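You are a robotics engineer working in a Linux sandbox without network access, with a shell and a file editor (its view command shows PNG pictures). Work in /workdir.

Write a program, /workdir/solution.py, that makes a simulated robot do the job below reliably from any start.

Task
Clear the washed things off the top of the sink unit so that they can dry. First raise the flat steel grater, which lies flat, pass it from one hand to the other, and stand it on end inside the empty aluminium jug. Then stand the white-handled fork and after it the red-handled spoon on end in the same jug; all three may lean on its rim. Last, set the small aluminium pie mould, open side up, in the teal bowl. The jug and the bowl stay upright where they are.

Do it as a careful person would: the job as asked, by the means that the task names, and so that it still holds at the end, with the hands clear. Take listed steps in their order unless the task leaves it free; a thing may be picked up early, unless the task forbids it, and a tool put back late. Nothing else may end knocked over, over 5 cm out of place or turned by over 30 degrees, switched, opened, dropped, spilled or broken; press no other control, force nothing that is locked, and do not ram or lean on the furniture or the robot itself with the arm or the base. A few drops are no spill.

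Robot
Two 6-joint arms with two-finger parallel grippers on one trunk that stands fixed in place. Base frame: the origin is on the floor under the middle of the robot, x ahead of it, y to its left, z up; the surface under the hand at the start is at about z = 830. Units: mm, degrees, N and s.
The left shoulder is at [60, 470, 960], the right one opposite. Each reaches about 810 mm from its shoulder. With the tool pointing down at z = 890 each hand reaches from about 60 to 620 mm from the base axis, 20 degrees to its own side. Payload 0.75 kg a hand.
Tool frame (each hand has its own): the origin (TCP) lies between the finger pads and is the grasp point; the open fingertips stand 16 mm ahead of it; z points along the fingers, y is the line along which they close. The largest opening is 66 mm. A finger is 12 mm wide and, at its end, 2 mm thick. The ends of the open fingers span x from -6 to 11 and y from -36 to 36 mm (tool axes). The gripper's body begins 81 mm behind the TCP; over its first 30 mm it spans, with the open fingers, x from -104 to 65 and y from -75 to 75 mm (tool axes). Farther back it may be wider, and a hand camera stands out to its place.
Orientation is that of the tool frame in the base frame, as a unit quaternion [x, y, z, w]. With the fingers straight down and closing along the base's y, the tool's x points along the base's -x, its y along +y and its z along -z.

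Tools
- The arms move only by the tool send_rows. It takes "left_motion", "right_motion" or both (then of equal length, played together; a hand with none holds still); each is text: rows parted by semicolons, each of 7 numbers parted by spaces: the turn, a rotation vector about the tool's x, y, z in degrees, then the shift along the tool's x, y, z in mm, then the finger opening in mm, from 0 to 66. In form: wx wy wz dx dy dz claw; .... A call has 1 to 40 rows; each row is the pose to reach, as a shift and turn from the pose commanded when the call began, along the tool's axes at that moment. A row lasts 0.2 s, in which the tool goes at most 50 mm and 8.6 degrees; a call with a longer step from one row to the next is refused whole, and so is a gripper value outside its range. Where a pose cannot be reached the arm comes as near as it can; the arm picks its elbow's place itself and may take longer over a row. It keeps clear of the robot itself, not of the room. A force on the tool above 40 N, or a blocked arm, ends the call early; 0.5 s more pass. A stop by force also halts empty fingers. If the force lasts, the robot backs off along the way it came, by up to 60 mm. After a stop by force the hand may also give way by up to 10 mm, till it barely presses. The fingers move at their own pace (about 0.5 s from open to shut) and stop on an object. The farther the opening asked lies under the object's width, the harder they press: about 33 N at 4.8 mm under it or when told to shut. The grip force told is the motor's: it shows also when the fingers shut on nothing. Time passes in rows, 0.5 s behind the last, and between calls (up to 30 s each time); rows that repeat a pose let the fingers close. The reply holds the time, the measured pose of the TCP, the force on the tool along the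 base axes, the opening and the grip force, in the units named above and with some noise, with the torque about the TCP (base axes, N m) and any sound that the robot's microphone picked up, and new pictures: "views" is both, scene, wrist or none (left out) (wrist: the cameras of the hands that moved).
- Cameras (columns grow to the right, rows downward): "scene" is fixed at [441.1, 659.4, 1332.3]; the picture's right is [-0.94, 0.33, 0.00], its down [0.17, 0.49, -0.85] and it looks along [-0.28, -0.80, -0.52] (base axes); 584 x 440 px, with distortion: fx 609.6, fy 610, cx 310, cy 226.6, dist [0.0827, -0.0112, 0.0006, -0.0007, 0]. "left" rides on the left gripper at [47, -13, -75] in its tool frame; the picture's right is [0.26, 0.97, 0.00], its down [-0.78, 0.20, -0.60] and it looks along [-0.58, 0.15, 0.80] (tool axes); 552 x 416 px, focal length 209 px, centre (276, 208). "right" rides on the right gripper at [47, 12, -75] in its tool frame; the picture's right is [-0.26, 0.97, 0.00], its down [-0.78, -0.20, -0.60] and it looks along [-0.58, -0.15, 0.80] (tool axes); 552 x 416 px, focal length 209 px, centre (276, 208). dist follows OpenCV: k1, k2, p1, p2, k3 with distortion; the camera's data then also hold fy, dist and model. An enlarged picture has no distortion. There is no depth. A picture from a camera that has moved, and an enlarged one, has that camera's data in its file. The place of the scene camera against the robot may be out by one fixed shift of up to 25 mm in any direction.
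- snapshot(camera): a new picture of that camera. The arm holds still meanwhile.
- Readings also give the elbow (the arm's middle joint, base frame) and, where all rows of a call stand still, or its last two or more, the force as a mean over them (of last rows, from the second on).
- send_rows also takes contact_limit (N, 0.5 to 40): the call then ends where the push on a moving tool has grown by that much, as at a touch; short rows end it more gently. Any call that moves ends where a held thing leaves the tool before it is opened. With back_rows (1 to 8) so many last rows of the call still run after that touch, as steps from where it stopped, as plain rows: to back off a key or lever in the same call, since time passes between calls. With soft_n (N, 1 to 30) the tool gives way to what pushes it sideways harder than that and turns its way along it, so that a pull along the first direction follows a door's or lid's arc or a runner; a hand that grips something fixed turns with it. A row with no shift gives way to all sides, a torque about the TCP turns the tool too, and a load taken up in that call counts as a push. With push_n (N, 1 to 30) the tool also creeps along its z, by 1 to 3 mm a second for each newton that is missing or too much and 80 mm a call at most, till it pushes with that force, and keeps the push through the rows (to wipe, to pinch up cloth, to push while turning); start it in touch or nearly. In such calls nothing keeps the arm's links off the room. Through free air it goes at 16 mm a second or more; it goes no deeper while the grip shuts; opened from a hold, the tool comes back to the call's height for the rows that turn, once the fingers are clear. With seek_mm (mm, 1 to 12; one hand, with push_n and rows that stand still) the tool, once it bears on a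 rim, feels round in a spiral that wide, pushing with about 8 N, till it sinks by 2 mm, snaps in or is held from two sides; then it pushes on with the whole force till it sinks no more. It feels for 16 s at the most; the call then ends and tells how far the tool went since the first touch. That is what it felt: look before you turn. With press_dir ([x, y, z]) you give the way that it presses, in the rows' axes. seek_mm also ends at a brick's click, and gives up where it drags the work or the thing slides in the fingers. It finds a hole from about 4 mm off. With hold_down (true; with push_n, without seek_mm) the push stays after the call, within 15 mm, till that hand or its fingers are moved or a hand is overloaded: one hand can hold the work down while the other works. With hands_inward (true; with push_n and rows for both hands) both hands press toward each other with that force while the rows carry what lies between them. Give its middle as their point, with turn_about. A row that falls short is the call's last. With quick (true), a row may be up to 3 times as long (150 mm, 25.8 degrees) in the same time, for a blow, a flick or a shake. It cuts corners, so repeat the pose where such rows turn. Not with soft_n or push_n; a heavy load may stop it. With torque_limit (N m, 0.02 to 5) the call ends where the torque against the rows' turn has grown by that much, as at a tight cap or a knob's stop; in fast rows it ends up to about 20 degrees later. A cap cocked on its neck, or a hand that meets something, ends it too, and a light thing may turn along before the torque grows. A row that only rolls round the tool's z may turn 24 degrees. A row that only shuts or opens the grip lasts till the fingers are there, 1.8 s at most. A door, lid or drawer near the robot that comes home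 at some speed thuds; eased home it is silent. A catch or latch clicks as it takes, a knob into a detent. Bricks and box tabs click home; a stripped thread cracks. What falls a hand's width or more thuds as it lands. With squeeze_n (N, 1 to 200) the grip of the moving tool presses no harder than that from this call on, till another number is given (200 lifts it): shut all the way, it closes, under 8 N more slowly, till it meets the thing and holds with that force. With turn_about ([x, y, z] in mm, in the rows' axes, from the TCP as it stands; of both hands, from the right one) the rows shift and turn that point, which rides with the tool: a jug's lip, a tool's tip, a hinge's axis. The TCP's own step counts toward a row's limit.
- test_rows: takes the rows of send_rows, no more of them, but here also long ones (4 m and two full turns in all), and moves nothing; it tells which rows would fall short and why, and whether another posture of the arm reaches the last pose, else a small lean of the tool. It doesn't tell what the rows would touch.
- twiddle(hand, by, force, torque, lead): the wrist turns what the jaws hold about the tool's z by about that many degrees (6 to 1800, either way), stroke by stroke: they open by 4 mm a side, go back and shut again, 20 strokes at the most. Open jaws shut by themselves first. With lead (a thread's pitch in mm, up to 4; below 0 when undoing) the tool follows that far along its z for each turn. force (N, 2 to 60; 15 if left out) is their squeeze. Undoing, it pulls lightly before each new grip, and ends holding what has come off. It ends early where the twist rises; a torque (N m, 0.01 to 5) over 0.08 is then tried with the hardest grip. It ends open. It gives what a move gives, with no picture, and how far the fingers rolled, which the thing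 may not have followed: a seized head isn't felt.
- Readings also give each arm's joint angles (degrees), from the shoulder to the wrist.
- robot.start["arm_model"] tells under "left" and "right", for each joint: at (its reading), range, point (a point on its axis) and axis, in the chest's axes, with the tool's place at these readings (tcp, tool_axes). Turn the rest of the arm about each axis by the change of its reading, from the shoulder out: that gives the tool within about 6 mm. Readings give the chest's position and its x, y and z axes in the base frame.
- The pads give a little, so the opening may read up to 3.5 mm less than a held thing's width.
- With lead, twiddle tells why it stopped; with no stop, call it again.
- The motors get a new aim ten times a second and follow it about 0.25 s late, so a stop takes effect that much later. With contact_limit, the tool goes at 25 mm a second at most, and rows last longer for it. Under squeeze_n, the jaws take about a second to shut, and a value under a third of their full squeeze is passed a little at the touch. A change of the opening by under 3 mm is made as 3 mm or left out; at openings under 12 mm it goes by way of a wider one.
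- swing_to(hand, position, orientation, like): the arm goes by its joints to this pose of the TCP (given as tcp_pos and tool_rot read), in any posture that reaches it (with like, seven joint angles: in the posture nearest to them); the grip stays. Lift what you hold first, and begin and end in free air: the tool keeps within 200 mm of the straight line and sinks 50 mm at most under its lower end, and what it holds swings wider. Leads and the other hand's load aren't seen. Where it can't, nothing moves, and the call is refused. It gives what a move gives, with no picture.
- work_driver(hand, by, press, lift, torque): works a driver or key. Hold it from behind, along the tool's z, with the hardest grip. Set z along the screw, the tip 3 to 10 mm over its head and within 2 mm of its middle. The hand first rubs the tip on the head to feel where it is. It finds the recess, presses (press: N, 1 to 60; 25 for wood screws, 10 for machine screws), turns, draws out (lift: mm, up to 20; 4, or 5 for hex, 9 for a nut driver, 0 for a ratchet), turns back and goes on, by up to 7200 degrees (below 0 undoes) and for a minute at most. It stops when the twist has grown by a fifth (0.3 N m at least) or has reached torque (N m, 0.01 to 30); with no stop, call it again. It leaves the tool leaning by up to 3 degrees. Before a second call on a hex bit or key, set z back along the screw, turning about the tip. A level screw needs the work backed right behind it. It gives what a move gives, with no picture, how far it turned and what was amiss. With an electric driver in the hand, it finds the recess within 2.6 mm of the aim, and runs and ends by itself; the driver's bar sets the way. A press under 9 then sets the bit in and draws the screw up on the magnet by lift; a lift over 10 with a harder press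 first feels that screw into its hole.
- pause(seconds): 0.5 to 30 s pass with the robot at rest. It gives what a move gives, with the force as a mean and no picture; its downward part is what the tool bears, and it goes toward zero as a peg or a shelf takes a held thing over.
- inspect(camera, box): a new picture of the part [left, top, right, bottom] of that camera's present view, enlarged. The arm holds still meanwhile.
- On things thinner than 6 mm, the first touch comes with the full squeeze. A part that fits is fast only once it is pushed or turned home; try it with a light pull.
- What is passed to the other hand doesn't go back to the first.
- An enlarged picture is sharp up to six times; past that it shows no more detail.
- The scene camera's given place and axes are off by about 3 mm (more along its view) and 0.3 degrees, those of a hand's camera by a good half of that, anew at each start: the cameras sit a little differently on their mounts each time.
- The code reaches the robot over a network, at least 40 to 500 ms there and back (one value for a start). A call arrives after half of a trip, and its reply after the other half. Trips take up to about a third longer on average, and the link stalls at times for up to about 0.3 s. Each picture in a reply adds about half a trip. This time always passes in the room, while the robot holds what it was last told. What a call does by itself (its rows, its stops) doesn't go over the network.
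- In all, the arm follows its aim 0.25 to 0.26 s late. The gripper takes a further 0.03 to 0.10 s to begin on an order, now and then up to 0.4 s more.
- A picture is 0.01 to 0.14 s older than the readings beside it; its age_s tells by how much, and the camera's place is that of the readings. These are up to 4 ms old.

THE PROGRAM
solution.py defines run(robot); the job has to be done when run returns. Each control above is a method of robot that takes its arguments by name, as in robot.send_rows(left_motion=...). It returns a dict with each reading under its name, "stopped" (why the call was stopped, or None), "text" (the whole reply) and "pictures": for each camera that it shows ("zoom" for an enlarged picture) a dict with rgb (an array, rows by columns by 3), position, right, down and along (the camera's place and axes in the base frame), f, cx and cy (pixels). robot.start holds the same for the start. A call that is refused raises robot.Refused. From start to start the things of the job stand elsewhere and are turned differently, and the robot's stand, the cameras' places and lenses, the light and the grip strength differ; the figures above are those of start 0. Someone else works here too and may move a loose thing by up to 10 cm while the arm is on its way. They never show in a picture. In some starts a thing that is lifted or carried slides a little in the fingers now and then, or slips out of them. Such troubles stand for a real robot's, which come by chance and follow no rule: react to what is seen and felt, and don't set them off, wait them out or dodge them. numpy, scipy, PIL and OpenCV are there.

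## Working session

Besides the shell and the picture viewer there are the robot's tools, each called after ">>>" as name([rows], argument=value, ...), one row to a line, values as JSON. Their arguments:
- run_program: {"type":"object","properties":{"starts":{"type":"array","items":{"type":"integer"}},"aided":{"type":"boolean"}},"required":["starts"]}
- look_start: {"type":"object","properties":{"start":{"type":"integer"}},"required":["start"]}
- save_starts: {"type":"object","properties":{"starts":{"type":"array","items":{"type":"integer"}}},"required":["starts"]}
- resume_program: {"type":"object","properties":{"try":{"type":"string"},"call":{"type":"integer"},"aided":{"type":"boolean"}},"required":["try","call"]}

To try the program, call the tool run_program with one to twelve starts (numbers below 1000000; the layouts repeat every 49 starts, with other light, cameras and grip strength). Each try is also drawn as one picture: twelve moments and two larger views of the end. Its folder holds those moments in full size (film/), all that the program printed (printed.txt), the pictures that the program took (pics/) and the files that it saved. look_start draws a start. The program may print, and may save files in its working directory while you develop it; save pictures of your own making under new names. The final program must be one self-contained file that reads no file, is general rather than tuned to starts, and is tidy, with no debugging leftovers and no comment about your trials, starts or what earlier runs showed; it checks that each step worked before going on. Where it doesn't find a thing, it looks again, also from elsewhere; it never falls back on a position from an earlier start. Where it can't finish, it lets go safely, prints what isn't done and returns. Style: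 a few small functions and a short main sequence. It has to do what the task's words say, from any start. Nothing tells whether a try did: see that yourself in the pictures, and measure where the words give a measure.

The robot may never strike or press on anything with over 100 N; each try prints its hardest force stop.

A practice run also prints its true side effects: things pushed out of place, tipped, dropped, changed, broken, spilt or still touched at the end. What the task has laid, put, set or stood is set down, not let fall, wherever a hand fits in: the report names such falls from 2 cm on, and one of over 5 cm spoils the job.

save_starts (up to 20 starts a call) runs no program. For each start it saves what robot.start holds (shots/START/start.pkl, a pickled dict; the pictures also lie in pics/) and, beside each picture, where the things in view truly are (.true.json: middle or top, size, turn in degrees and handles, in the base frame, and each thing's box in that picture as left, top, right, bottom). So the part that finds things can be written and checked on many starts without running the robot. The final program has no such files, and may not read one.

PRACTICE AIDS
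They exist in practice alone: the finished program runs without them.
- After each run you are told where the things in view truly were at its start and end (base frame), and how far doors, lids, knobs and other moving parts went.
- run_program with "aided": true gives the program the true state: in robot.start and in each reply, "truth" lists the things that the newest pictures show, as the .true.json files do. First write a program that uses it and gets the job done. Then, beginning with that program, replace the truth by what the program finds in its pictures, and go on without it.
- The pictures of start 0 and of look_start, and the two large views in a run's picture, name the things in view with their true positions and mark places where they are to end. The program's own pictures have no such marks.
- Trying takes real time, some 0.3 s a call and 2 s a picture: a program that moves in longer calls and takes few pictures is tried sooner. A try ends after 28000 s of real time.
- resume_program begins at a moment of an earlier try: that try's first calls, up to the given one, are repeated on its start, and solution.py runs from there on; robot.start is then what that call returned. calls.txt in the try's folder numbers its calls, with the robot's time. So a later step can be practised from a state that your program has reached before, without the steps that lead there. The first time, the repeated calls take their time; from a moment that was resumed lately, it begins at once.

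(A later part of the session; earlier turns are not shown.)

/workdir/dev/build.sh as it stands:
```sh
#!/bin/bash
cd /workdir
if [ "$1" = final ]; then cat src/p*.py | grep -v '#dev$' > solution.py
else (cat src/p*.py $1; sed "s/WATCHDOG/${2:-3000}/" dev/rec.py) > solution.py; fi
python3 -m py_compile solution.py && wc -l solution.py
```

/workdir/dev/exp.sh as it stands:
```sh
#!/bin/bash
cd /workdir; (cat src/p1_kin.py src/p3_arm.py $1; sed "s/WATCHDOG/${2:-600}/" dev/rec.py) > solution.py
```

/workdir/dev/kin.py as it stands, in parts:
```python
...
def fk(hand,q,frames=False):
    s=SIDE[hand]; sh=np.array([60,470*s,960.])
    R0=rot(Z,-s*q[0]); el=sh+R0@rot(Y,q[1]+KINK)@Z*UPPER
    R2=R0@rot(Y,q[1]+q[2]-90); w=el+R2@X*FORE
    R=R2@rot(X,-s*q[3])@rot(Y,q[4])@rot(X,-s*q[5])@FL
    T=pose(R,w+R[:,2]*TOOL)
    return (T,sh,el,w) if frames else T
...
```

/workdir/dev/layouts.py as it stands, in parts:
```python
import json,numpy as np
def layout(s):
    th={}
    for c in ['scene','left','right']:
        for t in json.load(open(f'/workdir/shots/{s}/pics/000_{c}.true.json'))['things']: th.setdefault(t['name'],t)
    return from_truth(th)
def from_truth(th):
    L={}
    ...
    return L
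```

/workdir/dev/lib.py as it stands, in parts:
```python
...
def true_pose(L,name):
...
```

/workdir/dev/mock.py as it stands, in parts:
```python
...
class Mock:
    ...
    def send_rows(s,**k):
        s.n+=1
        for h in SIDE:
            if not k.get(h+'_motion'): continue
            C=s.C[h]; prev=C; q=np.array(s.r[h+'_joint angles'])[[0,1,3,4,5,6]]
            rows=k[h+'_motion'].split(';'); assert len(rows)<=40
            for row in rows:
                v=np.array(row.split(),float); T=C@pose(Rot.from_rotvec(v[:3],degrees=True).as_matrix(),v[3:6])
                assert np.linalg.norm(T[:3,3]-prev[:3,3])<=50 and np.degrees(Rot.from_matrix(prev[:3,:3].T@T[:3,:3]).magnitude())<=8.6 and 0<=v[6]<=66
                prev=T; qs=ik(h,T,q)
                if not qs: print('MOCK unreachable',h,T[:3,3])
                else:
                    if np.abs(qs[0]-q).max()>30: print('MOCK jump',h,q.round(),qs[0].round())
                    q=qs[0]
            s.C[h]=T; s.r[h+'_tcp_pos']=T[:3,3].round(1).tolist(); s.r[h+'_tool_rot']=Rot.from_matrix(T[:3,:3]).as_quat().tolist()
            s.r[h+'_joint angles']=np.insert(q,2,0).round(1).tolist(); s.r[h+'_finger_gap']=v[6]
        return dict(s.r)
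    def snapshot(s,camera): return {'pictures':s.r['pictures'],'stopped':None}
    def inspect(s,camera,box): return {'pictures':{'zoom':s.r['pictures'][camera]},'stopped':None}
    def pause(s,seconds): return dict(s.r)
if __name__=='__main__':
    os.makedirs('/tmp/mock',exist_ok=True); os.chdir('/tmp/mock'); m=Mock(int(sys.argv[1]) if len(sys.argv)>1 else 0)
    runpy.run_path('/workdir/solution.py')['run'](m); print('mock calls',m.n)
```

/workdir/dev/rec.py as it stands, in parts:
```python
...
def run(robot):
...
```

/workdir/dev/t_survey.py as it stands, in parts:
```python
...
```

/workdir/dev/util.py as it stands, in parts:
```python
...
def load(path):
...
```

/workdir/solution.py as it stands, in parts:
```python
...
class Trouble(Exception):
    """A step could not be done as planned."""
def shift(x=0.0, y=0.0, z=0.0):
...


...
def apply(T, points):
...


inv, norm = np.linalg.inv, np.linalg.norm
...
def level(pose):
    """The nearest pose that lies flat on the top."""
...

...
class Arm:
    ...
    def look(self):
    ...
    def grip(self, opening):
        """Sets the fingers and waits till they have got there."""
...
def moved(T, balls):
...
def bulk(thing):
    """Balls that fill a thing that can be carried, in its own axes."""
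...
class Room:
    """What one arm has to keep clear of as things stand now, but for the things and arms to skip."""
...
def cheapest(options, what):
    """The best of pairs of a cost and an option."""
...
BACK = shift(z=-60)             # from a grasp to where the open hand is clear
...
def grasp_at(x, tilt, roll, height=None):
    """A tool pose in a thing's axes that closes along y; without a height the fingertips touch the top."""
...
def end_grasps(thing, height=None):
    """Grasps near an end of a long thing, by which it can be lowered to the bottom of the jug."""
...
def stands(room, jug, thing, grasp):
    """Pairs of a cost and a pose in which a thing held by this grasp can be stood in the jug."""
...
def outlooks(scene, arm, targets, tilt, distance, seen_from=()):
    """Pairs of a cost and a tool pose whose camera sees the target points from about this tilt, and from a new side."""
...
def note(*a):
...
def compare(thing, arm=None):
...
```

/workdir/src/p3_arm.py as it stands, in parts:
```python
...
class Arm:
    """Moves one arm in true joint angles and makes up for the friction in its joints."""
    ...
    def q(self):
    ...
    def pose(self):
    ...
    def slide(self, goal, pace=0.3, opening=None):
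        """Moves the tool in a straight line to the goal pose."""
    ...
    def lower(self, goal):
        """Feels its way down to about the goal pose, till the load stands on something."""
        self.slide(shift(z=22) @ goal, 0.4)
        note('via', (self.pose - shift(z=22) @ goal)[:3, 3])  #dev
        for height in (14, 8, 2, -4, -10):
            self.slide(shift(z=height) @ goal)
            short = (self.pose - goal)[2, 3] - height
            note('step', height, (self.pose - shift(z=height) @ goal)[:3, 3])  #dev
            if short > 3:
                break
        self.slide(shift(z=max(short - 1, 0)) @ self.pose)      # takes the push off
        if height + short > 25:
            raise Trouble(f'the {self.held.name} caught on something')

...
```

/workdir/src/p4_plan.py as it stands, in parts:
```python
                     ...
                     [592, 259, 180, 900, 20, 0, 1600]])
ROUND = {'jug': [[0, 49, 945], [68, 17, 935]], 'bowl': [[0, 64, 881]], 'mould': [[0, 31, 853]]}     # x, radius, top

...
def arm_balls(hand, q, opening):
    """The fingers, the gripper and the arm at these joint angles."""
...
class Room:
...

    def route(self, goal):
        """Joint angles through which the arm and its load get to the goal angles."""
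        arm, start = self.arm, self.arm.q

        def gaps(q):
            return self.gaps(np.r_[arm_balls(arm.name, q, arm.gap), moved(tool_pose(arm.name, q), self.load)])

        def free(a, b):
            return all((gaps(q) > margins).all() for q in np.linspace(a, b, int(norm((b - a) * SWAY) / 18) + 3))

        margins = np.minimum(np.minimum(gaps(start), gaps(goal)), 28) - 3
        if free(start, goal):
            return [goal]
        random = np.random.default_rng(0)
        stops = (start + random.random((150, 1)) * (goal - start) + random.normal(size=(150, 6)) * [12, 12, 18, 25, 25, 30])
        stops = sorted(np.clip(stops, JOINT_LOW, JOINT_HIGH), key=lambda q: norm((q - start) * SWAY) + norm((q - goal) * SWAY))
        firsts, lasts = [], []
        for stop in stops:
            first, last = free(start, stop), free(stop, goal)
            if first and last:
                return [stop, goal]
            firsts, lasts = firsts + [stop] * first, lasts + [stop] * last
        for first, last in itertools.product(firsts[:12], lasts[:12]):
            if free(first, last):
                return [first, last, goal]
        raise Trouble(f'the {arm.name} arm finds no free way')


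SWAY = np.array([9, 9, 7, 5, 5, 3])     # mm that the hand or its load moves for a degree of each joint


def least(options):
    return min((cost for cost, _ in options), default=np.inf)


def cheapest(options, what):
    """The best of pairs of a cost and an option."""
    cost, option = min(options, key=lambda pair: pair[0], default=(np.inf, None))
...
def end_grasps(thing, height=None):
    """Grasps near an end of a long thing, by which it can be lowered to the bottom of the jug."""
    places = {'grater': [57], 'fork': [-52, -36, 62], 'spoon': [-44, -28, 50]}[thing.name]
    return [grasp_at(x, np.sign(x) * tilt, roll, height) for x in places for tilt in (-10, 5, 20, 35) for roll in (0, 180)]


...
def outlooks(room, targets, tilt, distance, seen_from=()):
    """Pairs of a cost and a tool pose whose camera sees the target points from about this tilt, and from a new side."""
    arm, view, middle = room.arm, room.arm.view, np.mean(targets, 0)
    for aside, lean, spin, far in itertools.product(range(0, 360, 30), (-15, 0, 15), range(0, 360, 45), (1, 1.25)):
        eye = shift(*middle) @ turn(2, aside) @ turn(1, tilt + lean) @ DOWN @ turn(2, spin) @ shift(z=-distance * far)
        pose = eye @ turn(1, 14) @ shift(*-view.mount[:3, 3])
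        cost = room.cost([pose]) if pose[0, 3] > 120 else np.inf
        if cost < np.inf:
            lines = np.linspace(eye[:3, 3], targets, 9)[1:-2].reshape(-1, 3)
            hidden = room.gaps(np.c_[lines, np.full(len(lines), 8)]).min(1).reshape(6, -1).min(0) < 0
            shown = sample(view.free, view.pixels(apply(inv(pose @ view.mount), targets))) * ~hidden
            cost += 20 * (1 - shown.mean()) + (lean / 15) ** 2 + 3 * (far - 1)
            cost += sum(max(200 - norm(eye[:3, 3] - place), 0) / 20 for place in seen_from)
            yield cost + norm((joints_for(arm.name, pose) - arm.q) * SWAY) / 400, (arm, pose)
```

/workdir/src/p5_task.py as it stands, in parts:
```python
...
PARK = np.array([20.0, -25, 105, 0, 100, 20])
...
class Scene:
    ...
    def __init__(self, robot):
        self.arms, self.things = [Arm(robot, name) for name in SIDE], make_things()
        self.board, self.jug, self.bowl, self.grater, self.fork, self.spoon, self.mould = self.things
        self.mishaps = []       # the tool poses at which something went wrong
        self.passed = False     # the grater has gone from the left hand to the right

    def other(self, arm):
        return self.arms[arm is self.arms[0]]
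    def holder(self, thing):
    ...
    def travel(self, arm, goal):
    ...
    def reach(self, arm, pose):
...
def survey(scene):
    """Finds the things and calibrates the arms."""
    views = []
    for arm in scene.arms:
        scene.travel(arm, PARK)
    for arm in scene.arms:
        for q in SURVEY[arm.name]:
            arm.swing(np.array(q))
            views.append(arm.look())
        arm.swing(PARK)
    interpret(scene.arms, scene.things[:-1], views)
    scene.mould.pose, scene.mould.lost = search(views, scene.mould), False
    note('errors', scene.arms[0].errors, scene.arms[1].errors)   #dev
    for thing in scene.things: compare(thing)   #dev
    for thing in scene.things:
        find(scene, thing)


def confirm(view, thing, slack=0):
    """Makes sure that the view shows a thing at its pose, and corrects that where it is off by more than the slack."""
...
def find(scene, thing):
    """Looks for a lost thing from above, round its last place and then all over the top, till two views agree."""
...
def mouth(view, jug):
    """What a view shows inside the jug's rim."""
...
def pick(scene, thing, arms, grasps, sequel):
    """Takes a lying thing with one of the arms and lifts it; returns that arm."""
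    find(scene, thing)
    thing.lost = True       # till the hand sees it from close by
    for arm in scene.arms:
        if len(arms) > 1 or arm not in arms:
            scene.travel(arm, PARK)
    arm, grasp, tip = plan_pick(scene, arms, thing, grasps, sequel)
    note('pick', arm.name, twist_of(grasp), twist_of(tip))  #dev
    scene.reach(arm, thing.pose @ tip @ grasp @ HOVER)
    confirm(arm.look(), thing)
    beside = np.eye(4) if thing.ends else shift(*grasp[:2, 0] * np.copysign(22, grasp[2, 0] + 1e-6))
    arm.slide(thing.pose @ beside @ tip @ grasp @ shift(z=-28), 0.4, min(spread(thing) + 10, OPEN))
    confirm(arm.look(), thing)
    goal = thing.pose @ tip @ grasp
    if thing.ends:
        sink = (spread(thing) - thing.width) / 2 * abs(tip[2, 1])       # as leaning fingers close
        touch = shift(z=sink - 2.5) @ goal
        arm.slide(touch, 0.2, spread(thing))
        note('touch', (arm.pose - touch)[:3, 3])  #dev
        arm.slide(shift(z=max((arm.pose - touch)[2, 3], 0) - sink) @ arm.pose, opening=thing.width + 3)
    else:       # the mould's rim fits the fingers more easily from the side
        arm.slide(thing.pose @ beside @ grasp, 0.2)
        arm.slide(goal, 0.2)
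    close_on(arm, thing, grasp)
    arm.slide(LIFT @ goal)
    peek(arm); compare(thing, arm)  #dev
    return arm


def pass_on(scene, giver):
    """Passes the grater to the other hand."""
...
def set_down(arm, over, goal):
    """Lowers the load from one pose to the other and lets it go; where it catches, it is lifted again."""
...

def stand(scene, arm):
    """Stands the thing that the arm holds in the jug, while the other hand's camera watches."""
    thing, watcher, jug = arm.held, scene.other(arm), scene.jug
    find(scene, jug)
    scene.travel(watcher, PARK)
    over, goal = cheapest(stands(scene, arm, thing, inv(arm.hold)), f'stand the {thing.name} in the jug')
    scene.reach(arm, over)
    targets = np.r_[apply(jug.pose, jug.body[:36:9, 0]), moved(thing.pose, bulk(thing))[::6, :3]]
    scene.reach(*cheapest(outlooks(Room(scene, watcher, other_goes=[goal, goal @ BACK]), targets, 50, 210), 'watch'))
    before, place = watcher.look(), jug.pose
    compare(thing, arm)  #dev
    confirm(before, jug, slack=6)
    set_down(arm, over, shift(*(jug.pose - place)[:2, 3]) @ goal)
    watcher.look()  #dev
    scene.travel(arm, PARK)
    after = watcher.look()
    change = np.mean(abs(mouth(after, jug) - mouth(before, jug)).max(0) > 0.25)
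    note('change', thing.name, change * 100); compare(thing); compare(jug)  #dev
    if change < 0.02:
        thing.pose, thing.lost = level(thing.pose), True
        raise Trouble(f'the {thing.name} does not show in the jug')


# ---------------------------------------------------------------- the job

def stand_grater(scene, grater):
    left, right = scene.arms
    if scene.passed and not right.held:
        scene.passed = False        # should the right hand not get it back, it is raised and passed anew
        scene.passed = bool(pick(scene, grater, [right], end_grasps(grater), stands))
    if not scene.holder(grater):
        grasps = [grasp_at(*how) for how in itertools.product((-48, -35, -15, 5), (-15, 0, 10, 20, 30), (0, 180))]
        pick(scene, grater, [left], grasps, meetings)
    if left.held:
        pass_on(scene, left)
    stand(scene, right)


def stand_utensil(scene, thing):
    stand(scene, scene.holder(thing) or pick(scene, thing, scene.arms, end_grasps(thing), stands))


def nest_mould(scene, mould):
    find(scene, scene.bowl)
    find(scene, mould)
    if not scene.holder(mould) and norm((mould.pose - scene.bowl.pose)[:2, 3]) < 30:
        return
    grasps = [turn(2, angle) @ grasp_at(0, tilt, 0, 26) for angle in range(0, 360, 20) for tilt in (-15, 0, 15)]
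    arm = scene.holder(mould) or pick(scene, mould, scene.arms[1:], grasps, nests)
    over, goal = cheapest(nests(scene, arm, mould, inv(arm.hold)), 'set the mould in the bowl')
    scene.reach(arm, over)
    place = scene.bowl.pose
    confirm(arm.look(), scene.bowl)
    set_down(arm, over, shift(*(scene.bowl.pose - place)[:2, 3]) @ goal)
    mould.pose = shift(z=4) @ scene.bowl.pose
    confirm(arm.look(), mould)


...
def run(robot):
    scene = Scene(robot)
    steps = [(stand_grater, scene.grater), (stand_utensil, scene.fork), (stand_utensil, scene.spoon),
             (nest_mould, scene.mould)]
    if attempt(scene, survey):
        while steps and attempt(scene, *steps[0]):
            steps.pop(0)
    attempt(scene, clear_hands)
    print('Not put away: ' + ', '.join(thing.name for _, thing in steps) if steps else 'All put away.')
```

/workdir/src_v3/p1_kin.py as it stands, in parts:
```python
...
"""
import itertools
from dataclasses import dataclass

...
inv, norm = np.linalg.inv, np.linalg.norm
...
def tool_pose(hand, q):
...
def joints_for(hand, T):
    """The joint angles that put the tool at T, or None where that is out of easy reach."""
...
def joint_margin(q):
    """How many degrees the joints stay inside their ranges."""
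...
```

```bash
cd /workdir; python3 - <<'EOF'
p='src/p5_task.py'
s=open(p).read()
def sub(old,new):
    global s
    assert s.count(old)==1,(old,s.count(old)); s=s.replace(old,new)
sub("""        if len(arms) > 1 or arm not in arms:
            scene.travel(arm, PARK)
""","""        scene.travel(arm, PARK)
""")
sub("    mould.pose = shift(z=4) @ scene.bowl.pose\n","")
sub("""        self.passed = False     # the grater has gone from the left hand to the right
""","""        self.passed = False     # the grater has gone from the left hand to the right
        self.before = None      # a view of the jug from before the thing at hand went in
""")
a=s.index("def stand(scene, arm):"); b=s.index("def nest_mould(")
s=s[:a]+'''def stand(scene, arm):
    """Stands the thing that the arm holds in the jug, while the other hand's camera watches."""
    thing, watcher, jug = arm.held, scene.other(arm), scene.jug
    find(scene, jug)
    over, goal = cheapest(stands(scene, arm, thing, inv(arm.hold)), f'stand the {thing.name} in the jug')
    targets = np.r_[apply(jug.pose, jug.body[:36:9, 0]), moved(over @ arm.hold, bulk(thing))[::6, :3]]
    room = Room(scene, watcher, other_goes=[over, goal, goal @ BACK])
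    scene.reach(*cheapest(outlooks(room, targets, 50, 210), 'watch the jug'))
    scene.before, place = watcher.look(), jug.pose
    scene.reach(arm, over)
    confirm(watcher.look(), jug, slack=6)
    compare(thing, arm); note('null', 100 * np.mean(abs(mouth(watcher.view, jug) - mouth(scene.before, jug)).max(0) > 0.25))  #dev
    set_down(arm, over, shift(*(jug.pose - place)[:2, 3]) @ goal)


def check_jug(scene, thing):
    """Makes sure that the thing now shows in the jug."""
    watcher = scene.before.arm
    scene.travel(scene.other(watcher), PARK)
    scene.travel(watcher, scene.before.readings + watcher.errors[:6])
    change = abs(mouth(watcher.look(), scene.jug) - mouth(scene.before, scene.jug)).max(0)
    note('change', thing.name, np.mean(change > 0.25) * 100); compare(thing); compare(scene.jug)  #dev
    scene.before = None
    if np.mean(change > 0.25) < 0.02:
        thing.pose, thing.lost = level(thing.pose), True
        raise Trouble(f'the {thing.name} does not show in the jug')


# ---------------------------------------------------------------- the job

def take_grater(scene, grater):
    """Gets the grater into the right hand by way of the left."""
    left, right = scene.arms
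    if scene.passed and not right.held:
        scene.passed = False        # should the right hand not get it back, it is raised and passed anew
        pick(scene, grater, [right], end_grasps(grater), stands)
        scene.passed = True
    if not scene.holder(grater):
        grasps = [grasp_at(*how) for how in itertools.product((-48, -35, -15, 5), (-15, 0, 10, 20, 30), (0, 180))]
        pick(scene, grater, [left], grasps, meetings)
    if left.held:
        pass_on(scene, left)
    return right


def take_utensil(scene, thing):
    return scene.holder(thing) or pick(scene, thing, scene.arms, end_grasps(thing), stands)


def put_in_jug(scene, thing):
    if scene.holder(thing) or scene.before is None:
        stand(scene, (take_grater if thing is scene.grater else take_utensil)(scene, thing))
    check_jug(scene, thing)


'''+s[b:]
sub("def nest_mould(","def put_in_bowl(")
sub("""    steps = [(stand_grater, scene.grater), (stand_utensil, scene.fork), (stand_utensil, scene.spoon),
             (nest_mould, scene.mould)]
""","""    steps = [(put_in_jug, scene.grater), (put_in_jug, scene.fork), (put_in_jug, scene.spoon), (put_in_bowl, scene.mould)]
""")
open(p,'w').write(s)
EOF
cat > dev/mock2.py <<'EOF'
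"""dry run with true layout instead of vision: checks planning/motion code paths.  env FAIL=k: k-th step raises; SLIP=p random slips"""
import sys,os,time; sys.path.insert(0,'/workdir/dev')
from mock import *
from layouts import layout
os.makedirs('/tmp/mock',exist_ok=True); os.chdir('/tmp/mock')
for n in map(int,sys.argv[1:]):
    g={}; exec(compile(open('/workdir/solution.py').read(),'solution.py','exec'),g); m=Mock(n); L=layout(n)
    if 'jug' not in L: L['jug']={5:np.array([336,-106,16.]),9:np.array([378,-88,-131.])}[n]
    L['board']=np.array([L['grater'][0]-120,L['grater'][1]-339,0]); OFF={'grater':-11.3,'fork':-16.25,'spoon':-21.25}
    def true(t):
        x,y,a=L[t.name]; t.pose=g['shift'](x,y,830)@g['turn'](2,a+180*(t.name=='grater'))@g['shift'](OFF.get(t.name,0)); t.lost=False
    def interp(arms,things,views):
        for t in things: true(t)
    def conf(v,t,slack=0):
        t.lost=False
        if t.name==os.environ.get('FAIL'): raise g['Trouble']('mock confirm')
    def close(arm,t,grasp): arm.grip(t.width); arm.held,arm.hold=t,np.linalg.inv(grasp)
    g['interpret']=interp; g['search']=lambda *a,**k:g['shift'](*L['mould'][:2],830); g['confirm']=conf; g['close_on']=close
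    g['mouth']=lambda v,j:np.random.rand(2,100); g['find']=lambda s,t:true(t) if t.lost else None
    rng=np.random.default_rng(n); P=float(os.environ.get('SLIP',0)); rd=g['Arm'].read
    def read(s,r):
        rd(s,r)
        if getattr(s,'held',None) and rng.random()<P: s.gap=0
    g['Arm'].read=read
    t0=time.time(); g['run'](m)
    print(n,'calls',m.n,'%.0fs'%(time.time()-t0),flush=True)
EOF
dev/build.sh; OMP_NUM_THREADS=1 timeout 400 python3 dev/mock2.py 1 9; grep -E "cheapest|TROUBLE" /tmp/mock/log.txt
```

```text
1022 solution.py
Trouble: there is no room to watch the jug
Trouble: there is no room to watch the jug
Trouble: there is no room to watch the jug
Trouble: there is no room to watch the jug
Trouble: there is no room to watch the jug
Trouble: there is no room to watch the jug
Not put away: grater, fork, spoon, mould
1 calls 43 6s
Trouble: the grater caught on something
Trouble: there is no room to watch the jug
Trouble: there is no room to watch the jug
Trouble: there is no room to watch the jug
Trouble: there is no room to watch the jug
Trouble: there is no room to watch the jug
Not put away: grater, fork, spoon, mould
9 calls 57 10s
[27 t0] cheapest take the grater 0.1
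[36 t0] cheapest pass the grater 0.0
[38 t0] cheapest take the grater over 19.2
[47 t0] cheapest stand the grater in the jug 19.2
[47 t0] cheapest watch the jug 7.4
[59 t0] TROUBLE the grater caught on something
[61 t0] cheapest stand the grater in the jug 22.3
[61 t0] cheapest watch the jug inf
[61 t0] TROUBLE there is no room to watch the jug
[63 t0] cheapest stand the grater in the jug 24.7
[63 t0] cheapest watch the jug inf
[63 t0] TROUBLE there is no room to watch the jug
[65 t0] cheapest stand the grater in the jug 26.4
[65 t0] cheapest watch the jug inf
[65 t0] TROUBLE there is no room to watch the jug
[67 t0] cheapest stand the grater in the jug 28.0
[67 t0] cheapest watch the jug inf
[67 t0] TROUBLE there is no room to watch the jug
[69 t0] cheapest stand the grater in the jug 29.5
[69 t0] cheapest watch the jug inf
[69 t0] TROUBLE there is no room to watch the jug
[72 t0] cheapest put the grater down 23.5
```

```bash
cd /workdir; grep -E "via|step" /tmp/mock/log.txt | head; python3 - <<'EOF'
import re
s=open('/workdir/dev/mock.py').read()
old=s[s.index("            s.C[h]=T; s.r"):s.index("        return dict(s.r)\n    def snap")]
print(old)
EOF
```

```text
[56 t0] via [-0.4, 0.9, -11.1]
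[57 t0] step 14 [0.0, -0.5, 11.6]
[75 t0] via [-3.8, -1.2, -4.1]
[76 t0] step 14 [2.5, -2.1, -0.2]
[77 t0] step 8 [-2.3, 2.2, 0.2]
[78 t0] step 2 [2.5, -2.0, -0.4]
[79 t0] step -4 [-3.0, 1.7, -0.2]
[80 t0] step -10 [2.9, -1.7, 0.7]
            s.C[h]=T; s.r[h+'_tcp_pos']=T[:3,3].round(1).tolist(); s.r[h+'_tool_rot']=Rot.from_matrix(T[:3,:3]).as_quat().tolist()
            s.r[h+'_joint angles']=np.insert(q,2,0).round(1).tolist(); s.r[h+'_finger_gap']=v[6]
```

```bash
cd /workdir; python3 - <<'EOF'
p='src/p3_arm.py'; s=open(p).read()
a=s.index("        self.slide(shift(z=22) @ goal, 0.4)"); b=s.index("        self.slide(shift(z=max(short - 1, 0))")
s=s[:a]+'''        for height, slack in (30, 14), (18, 10), (10, 4), (4, 3), (-2, 3), (-8, 3):
            self.slide(shift(z=height) @ goal, 0.4)
            short = (self.pose - goal)[2, 3] - height
            note('step', height, (self.pose - shift(z=height) @ goal)[:3, 3])  #dev
            if short > slack:
                break
'''+s[b:]
s=s.replace("height + short > 25","height + short > 28"); open(p,'w').write(s)
p='dev/mock.py'; s=open(p).read()
s=s.replace("""            s.C[h]=T; s.r[h+'_tcp_pos']""","""            q=qa
            s.C[h]=T; s.r[h+'_tcp_pos']""").replace("                    q=qs[0]\n","                    q=qs[0]; ST=np.array([0.13,0.68,0.3,0.1,0.1,0.1]); qa=np.clip(qa,q-ST,q+ST)\n").replace("            rows=k[h+'_motion'].split(';')","            qa=q.copy(); rows=k[h+'_motion'].split(';')")
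open(p,'w').write(s)
EOF
cat > dev/t_plan.py <<'EOF'
"""plans the whole job on true layouts with ideal arms (no rows): t_plan.py a b [move]"""
import sys; sys.path.insert(0,'/workdir/dev')
from lib import *
import time,types,lib
from layouts import layout
st=pickle.load(open('/workdir/shots/0/start.pkl','rb'))
class R: start=st
def follow(s,path,opening=None):
    s.readings=np.array(path[-1],float)
    if opening is not None: s.opening=opening
    s.gap=s.opening
    if s.held: s.held.pose=s.pose@s.hold
Arm.follow=follow; Arm.look=lambda s:types.SimpleNamespace(arm=s,readings=s.readings)
OUT=[]
def nt(*a):
    if a[0]=='cheapest': OUT.append('%s%.0f'%(''.join(w[0] for w in a[1].split()[:3] if w!='the'),a[2]))
    if a[0]=='pick': OUT.append('%s:x%.0f'%(a[1][0],a[2][3]))
    if a[0]=='change': OUT.append('|')
    if a[0]=='TROUBLE': OUT.append('!!%s'%a[1])
lib.note=nt; lib.compare=lib.peek=lambda *a:None; lib.print=lambda *a:None
lib.mouth=lambda v,j:np.random.rand(2,100)
def conf(v,t,slack=0): t.lost=False
def close(arm,t,grasp): arm.grip(t.width); arm.held,arm.hold=t,inv(grasp)
lib.confirm=conf; lib.close_on=close; lib.find=lambda s,t:None
def one(n,L):
    L['board']=np.array([L['grater'][0]-120,L['grater'][1]-339,0]); OUT.clear(); t0=time.time()
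    def sv(scene):
        for a in scene.arms: a.readings=PARK.copy()
        for t in scene.things: t.pose,t.lost=true_pose(L,t.name),False
    lib.survey=sv; run(R)
    print(n,' '.join(OUT)[:260],f'{time.time()-t0:.0f}s',flush=True)
def lay(n):
    L=layout(n)
    if 'jug' not in L: L['jug']={5:np.array([336,-106,16.]),9:np.array([378,-88,-131.])}[n]
    return L
if __name__=='__main__':
    for n in range(int(sys.argv[1]),int(sys.argv[2])): one(n,lay(n))
EOF
sed -i 's/for aside, lean, spin, far in itertools.product(range(0, 360, 30), (-15, 0, 15), range(0, 360, 45), (1, 1.25)):/for aside, lean, spin, far in itertools.product(range(0, 360, 30), (-15, 0, 15), range(0, 360, 45), (1, 1.25, 1.5)):/' src/p4_plan.py
export OMP_NUM_THREADS=1; (timeout 500 python3 dev/t_plan.py 0 6 > /tmp/a.txt 2>&1 & timeout 500 python3 dev/t_plan.py 6 12 > /tmp/b.txt 2>&1; wait); cat /tmp/a.txt /tmp/b.txt
```

```text
0 tg3 l:x-48 pg0 tg22 sg20 wj5 | tf1 l:x-52 sf1 wj1 | ts3 r:x-44 ss2 wj1 | tm0 r:x0 sm0 12s
1 tg0 l:x5 pg0 tg27 sg25 wj14 !!the right arm finds no free way sg25 wj15 | tf1 l:x-52 sf1 wj1 | ts5 r:x-44 ss3 wj2 | tm0 r:x0 sm0 14s
2 tg0 l:x-15 pg0 tg22 sg20 wj4 | tf0 l:x-36 sf0 wj1 | ts1 r:x-44 ss1 wj1 | tm0 r:x0 sm0 11s
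3 tg0 l:x-15 pg0 tg25 sg25 wj5 | tf1 l:x-52 sf1 wj1 | ts2 r:x-44 ss2 wj1 | tm0 r:x0 sm0 13s
4 tg0 l:x-15 pg0 tg25 sg25 wj5 | tf1 l:x-52 sf1 wj1 | ts6 r:x-44 ss2 wj1 | tm0 r:x0 sm0 13s
5 tg2 l:x-48 pg0 tg19 sg19 wj6 | tf1 l:x-36 sf0 wj1 | ts26 r:x-28 ss7 wj2 | tm1 r:x0 sm0 15s
6 tg1 l:x-35 pg0 tg21 sg19 wj2 | tf1 l:x-52 sf1 wj1 | ts6 r:x-44 ss2 wj1 | tm0 r:x0 sm0 10s
7 tg1 l:x-15 pg0 tg21 sg19 wj4 | tf1 l:x-52 sf1 wj1 | ts2 r:x-44 ss2 wj1 | tm0 r:x0 sm0 16s
8 tg0 l:x-15 pg0 tg21 sg19 wj4 | tf0 l:x-36 sf0 wj1 | ts49 r:x50 ss45 wj2 | tm0 r:x0 sm0 18s
9 tg0 l:x-15 pg0 tg19 sg19 wj6 | tf3 r:x62 sf3 wj4 | ts3 r:x-44 ss1 wj2 | tm0 r:x0 sm0 17s
10 tg1 l:x-35 pg0 tg21 sg19 wj3 | tf1 l:x-52 sf1 wj1 | ts2 r:x-44 ss2 wj1 | tm0 r:x0 sm0 10s
11 tg1 l:x-35 pg0 tg21 sg19 wj2 | tf1 l:x-52 sf1 wj1 | ts2 r:x-44 ss2 wj1 | tm0 r:x0 sm0 9s
```

```bash
cd /workdir; export OMP_NUM_THREADS=1; (timeout 560 python3 dev/t_plan.py 12 26 > /tmp/a.txt 2>&1 & timeout 560 python3 dev/t_plan.py 26 39 > /tmp/b.txt 2>&1; wait); cat /tmp/a.txt /tmp/b.txt
```

```text
12 tg0 l:x-15 pg0 tg21 sg19 wj3 | tf1 l:x-36 sf0 wj1 | ts3 r:x-44 ss1 wj1 | tm0 r:x0 sm0 13s
13 tg0 l:x5 pg0 tg22 sg20 wj10 | tf1 l:x-52 sf0 wj1 | ts5 r:x-44 ss1 wj2 | tm0 r:x0 sm0 16s
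14 tg0 l:x5 pg0 tg24 sg22 wj7 | tf1 l:x-52 sf1 wj1 | ts6 r:x-44 ss2 wj1 | tm0 r:x0 sm0 12s
15 tg0 l:x5 pg0 tg21 sg19 wj13 | tf1 l:x-52 sf1 wj1 | ts2 r:x-44 ss2 wj2 | tm0 r:x0 sm0 11s
16 tg0 l:x5 pg0 tg23 sg21 wj5 | tf1 l:x-52 sf1 wj1 | ts4 r:x-44 ss2 wj2 !!the right arm finds no free way ss3 wj1 !!the right arm finds no free way ss3 wj2 !!the right arm finds no free way ss3 wj2 !!the right arm finds no free way ss3 wj2 !!the right arm finds n 27s
17 tg0 l:x5 pg0 tg21 sg19 wj4 | tf1 l:x-52 sf1 wj2 | ts2 r:x-44 ss2 wj2 | tm0 r:x0 sm0 13s
18 tg6 l:x-35 pg0 tg19 sg19 wj4 | tf1 l:x-36 sf1 wj2 | ts9 r:x-44 ss2 wj1 | tm0 r:x0 sm0 15s
19 tg1 l:x-35 pg0 tg21 sg19 wj10 | tf1 l:x-52 sf0 wj1 | ts5 r:x-44 ss1 wj1 | tm0 r:x0 sm0 21s
20 tg0 l:x-15 pg0 tg22 sg22 wj7 | tf1 l:x-52 sf1 wj1 | ts48 r:x50 ss47 wj2 | tm0 r:x0 sm0 11s
21 tg0 l:x-15 pg0 tg25 sg25 wj13 | tf1 l:x-52 sf1 wj1 | ts2 r:x-44 ss2 wj1 | tm0 r:x0 sm0 10s
22 tg3 l:x-48 pg0 tg19 sg19 wj4 | tf1 l:x-52 sf1 wj1 | ts3 r:x-44 ss2 wj1 | tm0 r:x0 sm0 16s
23 tg0 l:x-15 pg0 tg21 sg19 wj4 | tf1 l:x-52 sf1 wj1 | ts10 r:x-44 ss2 wj2 | tm0 r:x0 sm0 15s
24 tg0 l:x5 pg0 tg22 sg20 wj13 | tf0 l:x-36 sf0 wj1 | ts1 r:x-44 ss1 wj2 | tm0 r:x0 sm0 9s
25 tg0 l:x-15 pg0 tg21 sg19 wj2 | tf1 l:x-36 sf0 wj1 | ts1 r:x-44 ss1 wj1 | tm0 r:x0 sm0 14s
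26 tg0 l:x-15 pg0 tg21 sg19 wj3 | tf1 l:x-36 sf1 wj1 | ts1 r:x-44 ss1 wj1 | tm0 r:x0 sm0 7s
27 tg0 l:x-15 pg0 tg19 sg19 wj5 | tf1 l:x-52 sf1 wj1 | ts14 r:x-28 ss8 wj2 | tm0 r:x0 sm0 13s
28 tg0 l:x-15 pg0 tg21 sg19 wj2 | tf1 l:x-52 sf1 wj1 | ts10 r:x-28 ss8 wj1 | tm0 r:x0 sm0 10s
29 tg0 l:x-15 pg0 tg25 sg25 wj12 | tf1 l:x-36 sf1 wj1 | ts3 r:x-44 ss2 wj1 | tm0 r:x0 sm0 10s
30 tg4 l:x-48 pg0 tg26 sg26 wj5 | tf1 l:x-52 sf1 wj1 | ts45 r:x50 ss45 wj1 | tm0 r:x0 sm0 8s
31 tg0 l:x-15 pg0 tg21 sg19 wj10 | tf1 l:x-52 sf1 wj1 | ts4 r:x-44 ss3 wj1 | tm0 r:x0 sm0 17s
32 tg4 l:x-48 pg0 tg25 sg25 wj5 | tf2 l:x-36 sf1 wj1 | ts1 r:x-44 ss1 wj1 | tm0 r:x0 sm0 14s
33 tg1 l:x-15 pg0 tg21 sg19 wj4 | tf1 l:x-52 sf1 wj1 | ts2 r:x-44 ss2 wj1 | tm0 r:x0 sm0 11s
34 tg0 l:x-15 pg0 tg21 sg19 wj4 | tf1 l:x-52 sf1 wj1 | ts31 r:x-44 ss7 wj1 !!the right arm finds no free way ss7 wj1 !!the right arm finds no free way ss8 wj2 !!the right arm finds no free way ss8 wj2 !!the right arm finds no free way ss8 wj2 !!the right arm find 34s
35 tg4 l:x5 pg0 tg21 sg19 wj3 | tf1 l:x-52 sf1 wj1 | ts2 r:x-44 ss2 wj2 | tm0 r:x0 sm0 16s
36 tg1 l:x-35 pg0 tg21 sg19 wj4 | tf0 l:x-36 sf0 wj1 | ts4 r:x-44 ss1 wj1 | tm0 r:x0 sm0 13s
37 tg0 l:x-15 pg0 tg21 sg19 wj4 | tf0 l:x-36 sf0 wj1 | ts2 r:x-44 ss1 wj1 | tm0 r:x0 sm0 12s
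38 tg0 l:x-15 pg0 tg22 sg20 wj6 | tf0 l:x-36 sf0 wj1 | ts1 r:x-44 ss1 wj1 | tm0 r:x0 sm0 12s
```

```bash
cd /workdir; python3 - <<'EOF'
p='src/p4_plan.py'; s=open(p).read()
a=s.index("    def route(self, goal):"); b=s.index("SWAY = np.array")
s=s[:a]+'''    def route(self, goal):
        """Joint angles through which the arm and its load get to the goal angles, with as wide a berth as may be."""
        hand, start, random = self.arm.name, self.arm.q, np.random.default_rng(len(self.mishaps))

        def gaps(q):
            return self.gaps(np.r_[arm_balls(hand, q, self.arm.gap), moved(tool_pose(hand, q), self.load)])

        def free(a, b):
            return all((gaps(q) > margins).all() for q in np.linspace(a, b, int(norm((b - a) * SWAY) / 18) + 2)[1:])

        raised = [joints_for(hand, shift(z=z) @ tool_pose(hand, q)) for q in (start, goal) for z in (40, 90, 150)]
        strewn = start + random.random((120, 1)) * (goal - start) + random.normal(size=(120, 6)) * 120 / SWAY
        for berth in (28, 16):
            margins = np.minimum(np.minimum(gaps(start), gaps(goal)), berth) - 3
            stops = [start, goal] + [q for q in raised + list(strewn) if joint_margin(q) > 0 and free(q, q)]
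            way = shortest_way(np.array(stops), free)
            if way is not None:
                return way
        raise Trouble(f'the {hand} arm finds no free way')


def shortest_way(stops, free):
    """The stops by which the first one is joined to the second through free legs, or None."""
    legs, queue, reached = cdist(stops * SWAY, stops * SWAY) + 100, [(0, 0, [0, 0])], set()
    while queue:
        _, length, way = heapq.heappop(queue)
        here = way[-1]
        if here not in reached and free(stops[way[-2]], stops[here]):
            if here == 1:
                return stops[way[2:]]
            reached.add(here)
            for there, leg in enumerate(legs[here]):
                heapq.heappush(queue, (length + leg + legs[there, 1] * (there != 1), length + leg, way + [there]))
    return None


'''+s[b:]
s=s.replace("SWAY = np.array([9, 9, 7, 5, 5, 3])     # mm that the hand or its load moves for a degree of each joint\n\n\n","")
s=s.replace("ROUND = {'jug'","SWAY = np.array([9, 9, 7, 5, 5, 3])     # mm that the hand or its load moves for a degree of each joint\nROUND = {'jug'")
open(p,'w').write(s)
p='src/p1_kin.py'; s=open(p).read(); s=s.replace("import itertools\n","import heapq\nimport itertools\n"); open(p,'w').write(s)
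s=open('dev/t_plan.py').read()
s=s.replace("def one(n,L):","_sw=shortest_way\ndef sw(st,free):\n    t=time.time(); w=_sw(st,free)\n    if w is None or len(w)>2 or time.time()-t>1.5: OUT.append('<%s/%d,%.0fs>'%(None if w is None else len(w),len(st),time.time()-t))\n    return w\nlib.shortest_way=sw\ndef one(n,L):")
s=s.replace("for n in range(int(sys.argv[1]),int(sys.argv[2])): one","for n in map(int,sys.argv[1:]): one")
open('dev/t_plan.py','w').write(s)
EOF
export OMP_NUM_THREADS=1; (timeout 560 python3 dev/t_plan.py 16 1 8 5 21 > /tmp/a.txt 2>&1 & timeout 560 python3 dev/t_plan.py 34 9 20 13 29 > /tmp/b.txt 2>&1; wait); cat /tmp/a.txt /tmp/b.txt
```

```text
16 tg0 l:x5 pg0 tg23 sg21 wj5 | tf1 l:x-52 sf1 wj1 | ts4 r:x-44 ss2 wj2 <3/49,1s> | tm0 r:x0 sm0 13s
1 tg0 l:x5 pg0 tg27 sg25 wj14 <3/49,0s> | tf1 l:x-52 sf1 wj1 | ts5 r:x-44 ss3 wj1 | tm0 r:x0 sm0 12s
8 tg0 l:x-15 pg0 tg21 sg19 wj4 | tf0 l:x-36 sf0 wj1 <3/65,1s> | ts49 r:x50 ss45 wj2 | tm0 r:x0 sm0 15s
5 tg2 l:x-48 pg0 tg19 sg19 wj6 | tf1 l:x-36 sf0 wj1 | ts26 r:x-28 ss7 wj2 | tm1 r:x0 sm0 12s
21 tg0 l:x-15 pg0 tg25 sg25 wj13 | tf1 l:x-52 sf1 wj1 | ts2 r:x-44 ss2 wj1 <3/53,1s> | tm0 r:x0 sm0 13s
34 tg0 l:x-15 pg0 tg21 sg19 wj4 | tf1 l:x-52 sf1 wj1 <3/73,1s> | ts31 r:x-44 ss7 wj1 <None/37,0s> | tm0 r:x0 sm0 12s
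9 tg0 l:x-15 pg0 tg19 sg19 wj6 | tf3 r:x62 sf3 wj4 | ts3 r:x-44 ss1 wj2 <3/49,2s> | tm0 r:x0 sm0 12s
20 tg0 l:x-15 pg0 tg22 sg22 wj7 | tf1 l:x-52 sf1 wj1 | ts48 r:x50 ss47 wj2 | tm0 r:x0 sm0 12s
13 tg0 l:x5 pg0 tg22 sg20 wj10 | tf1 l:x-52 sf0 wj1 | ts5 r:x-44 ss1 wj2 | tm0 r:x0 sm0 12s
29 tg0 l:x-15 pg0 tg25 sg25 wj12 | tf1 l:x-36 sf1 wj1 | ts3 r:x-44 ss2 wj1 <3/57,1s> | tm0 r:x0 sm0 13s
```

```bash
cd /workdir; sed -i "s/'spoon': \[-44, -28, 50\]/'spoon': [-44, -28, 54]/" src/p4_plan.py; dev/build.sh; export OMP_NUM_THREADS=1; timeout 200 python3 dev/mock2.py 1; grep -E "step" /tmp/mock/log.txt | head -12; SLIP=0.04 timeout 200 python3 dev/mock2.py 2 3; FAIL=jug timeout 200 python3 dev/mock2.py 4;  FAIL=bowl timeout 200 python3 dev/mock2.py 5; timeout 300 python3 dev/mock.py 3; python3 dev/t_survey.py runs/009_start{0,4,7,10}
```

```text
1027 solution.py
Trouble: there is no room to watch the jug
Trouble: there is no room to watch the jug
Trouble: there is no room to watch the jug
Trouble: there is no room to watch the jug
Trouble: there is no room to watch the jug
Trouble: there is no room to watch the jug
Not put away: grater, fork, spoon, mould
1 calls 47 9s
[63 t0] step 30 [-0.2, 0.3, 0.0]
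[64 t0] step 18 [-0.1, 0.2, 0.4]
[65 t0] step 10 [-0.4, 0.2, 0.6]
[66 t0] step 4 [-0.2, 0.1, 0.0]
[67 t0] step -2 [-0.1, 0.2, -0.5]
[68 t0] step -8 [-0.3, -0.1, -0.1]
Trouble: the left arm finds no free way
Trouble: the left arm finds no free way
Trouble: the left arm finds no free way
Trouble: the left arm finds no free way
Trouble: the left arm finds no free way
Trouble: the left arm finds no free way
Not put away: grater, fork, spoon, mould
2 calls 49 24s
Trouble: the fork slipped out of the left hand
Trouble: the spoon slipped out of the right hand
All put away.
3 calls 109 17s
Trouble: the left arm finds no free way
Trouble: the left arm finds no free way
Trouble: the left arm finds no free way
Trouble: the left arm finds no free way
Trouble: the left arm finds no free way
Trouble: the left arm finds no free way
Not put away: grater, fork, spoon, mould
4 calls 50 20s
Trouble: mock confirm
Trouble: mock confirm
Trouble: mock confirm
Trouble: mock confirm
Trouble: mock confirm
Trouble: mock confirm
Not put away: mould
5 calls 131 21s
Trouble: the bowl is nowhere to be seen
Trouble: the bowl is nowhere to be seen
Trouble: the bowl is nowhere to be seen
Trouble: the bowl is nowhere to be seen
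Trouble: the bowl is nowhere to be seen
Trouble: the bowl is nowhere to be seen
Not put away: grater, fork, spoon, mould
mock calls 164
009_start0 24s  bo9 -6.6, 0.6,  -0 ju9 -7.5, 2.6,   2 bo5 -8.1, 0.4 gr5 -7.7, 3.0,  -0 fo7 -8.0, 3.6,  -0 sp10 -8.0, 1.1,   0
009_start4 27s  bo8  1.9,-2.2,  -0 ju10  2.9,-2.0, 162 bo6 -0.4,-0.5 gr8  4.1,-0.3,  -0 fo9  4.5, 0.3,  -0 sp6  1.9,-1.6,  -1
009_start7 30s  bo8  9.1, 4.3,   1 ju10  5.6, 6.8,-102 bo5 11.8, 2.3 gr6  3.6, 8.6,   1 fo10  1.6, 7.4,   1 sp9  7.2, 4.7,   1
009_start10 33s  bo9  1.6, 2.0,   1 ju10 -2.5, 4.5,  -0 bo5  2.1, 2.8 gr6 -3.7, 5.5,   1 fo10 -5.0, 5.5,   1 sp9 -0.8, 2.7,   0
```

```bash
cd /workdir; python3 - <<'EOF'
p='dev/mock.py'; s=open(p).read()
s=s.replace("    def snapshot(s,camera): return {'pictures':s.r['pictures'],'stopped':None}\n","""    def snapshot(s,camera):
        import types; p=dict(s.start['pictures'][camera]); P=lambda r:fk(camera,np.array(r[camera+'_joint angles'])[[0,1,3,4,5,6]])
        D=P(s.r)@np.linalg.inv(P(s.start)); p['position']=D[:3,:3]@p['position']+D[:3,3]
        for k in ('right','down','along'): p[k]=D[:3,:3]@p[k]
        return {'pictures':{camera:p},'stopped':None}
""")
open(p,'w').write(s)
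EOF
grep -n "^def " dev/kin.py; export OMP_NUM_THREADS=1; timeout 200 python3 dev/mock2.py 1;  SLIP=0.04 timeout 200 python3 dev/mock2.py 2; FAIL=jug timeout 200 python3 dev/mock2.py 4; grep -E "cheapest" /tmp/mock/log.txt | tail -3
```

```text
5:def rot(axis,deg):
8:def pose(R,p):
10:def poe(model,q7):
19:def fk(hand,q,frames=False):
38:def ik(hand,T,near=None):
All put away.
1 calls 119 23s
All put away.
2 calls 119 18s
Trouble: mock confirm
Trouble: mock confirm
Trouble: mock confirm
Trouble: mock confirm
Trouble: mock confirm
Trouble: mock confirm
Not put away: grater, fork, spoon, mould
4 calls 65 13s
[82 t0] cheapest stand the grater in the jug 37.6
[82 t0] cheapest watch the jug 5.6
[89 t0] cheapest put the grater down 10.2
```

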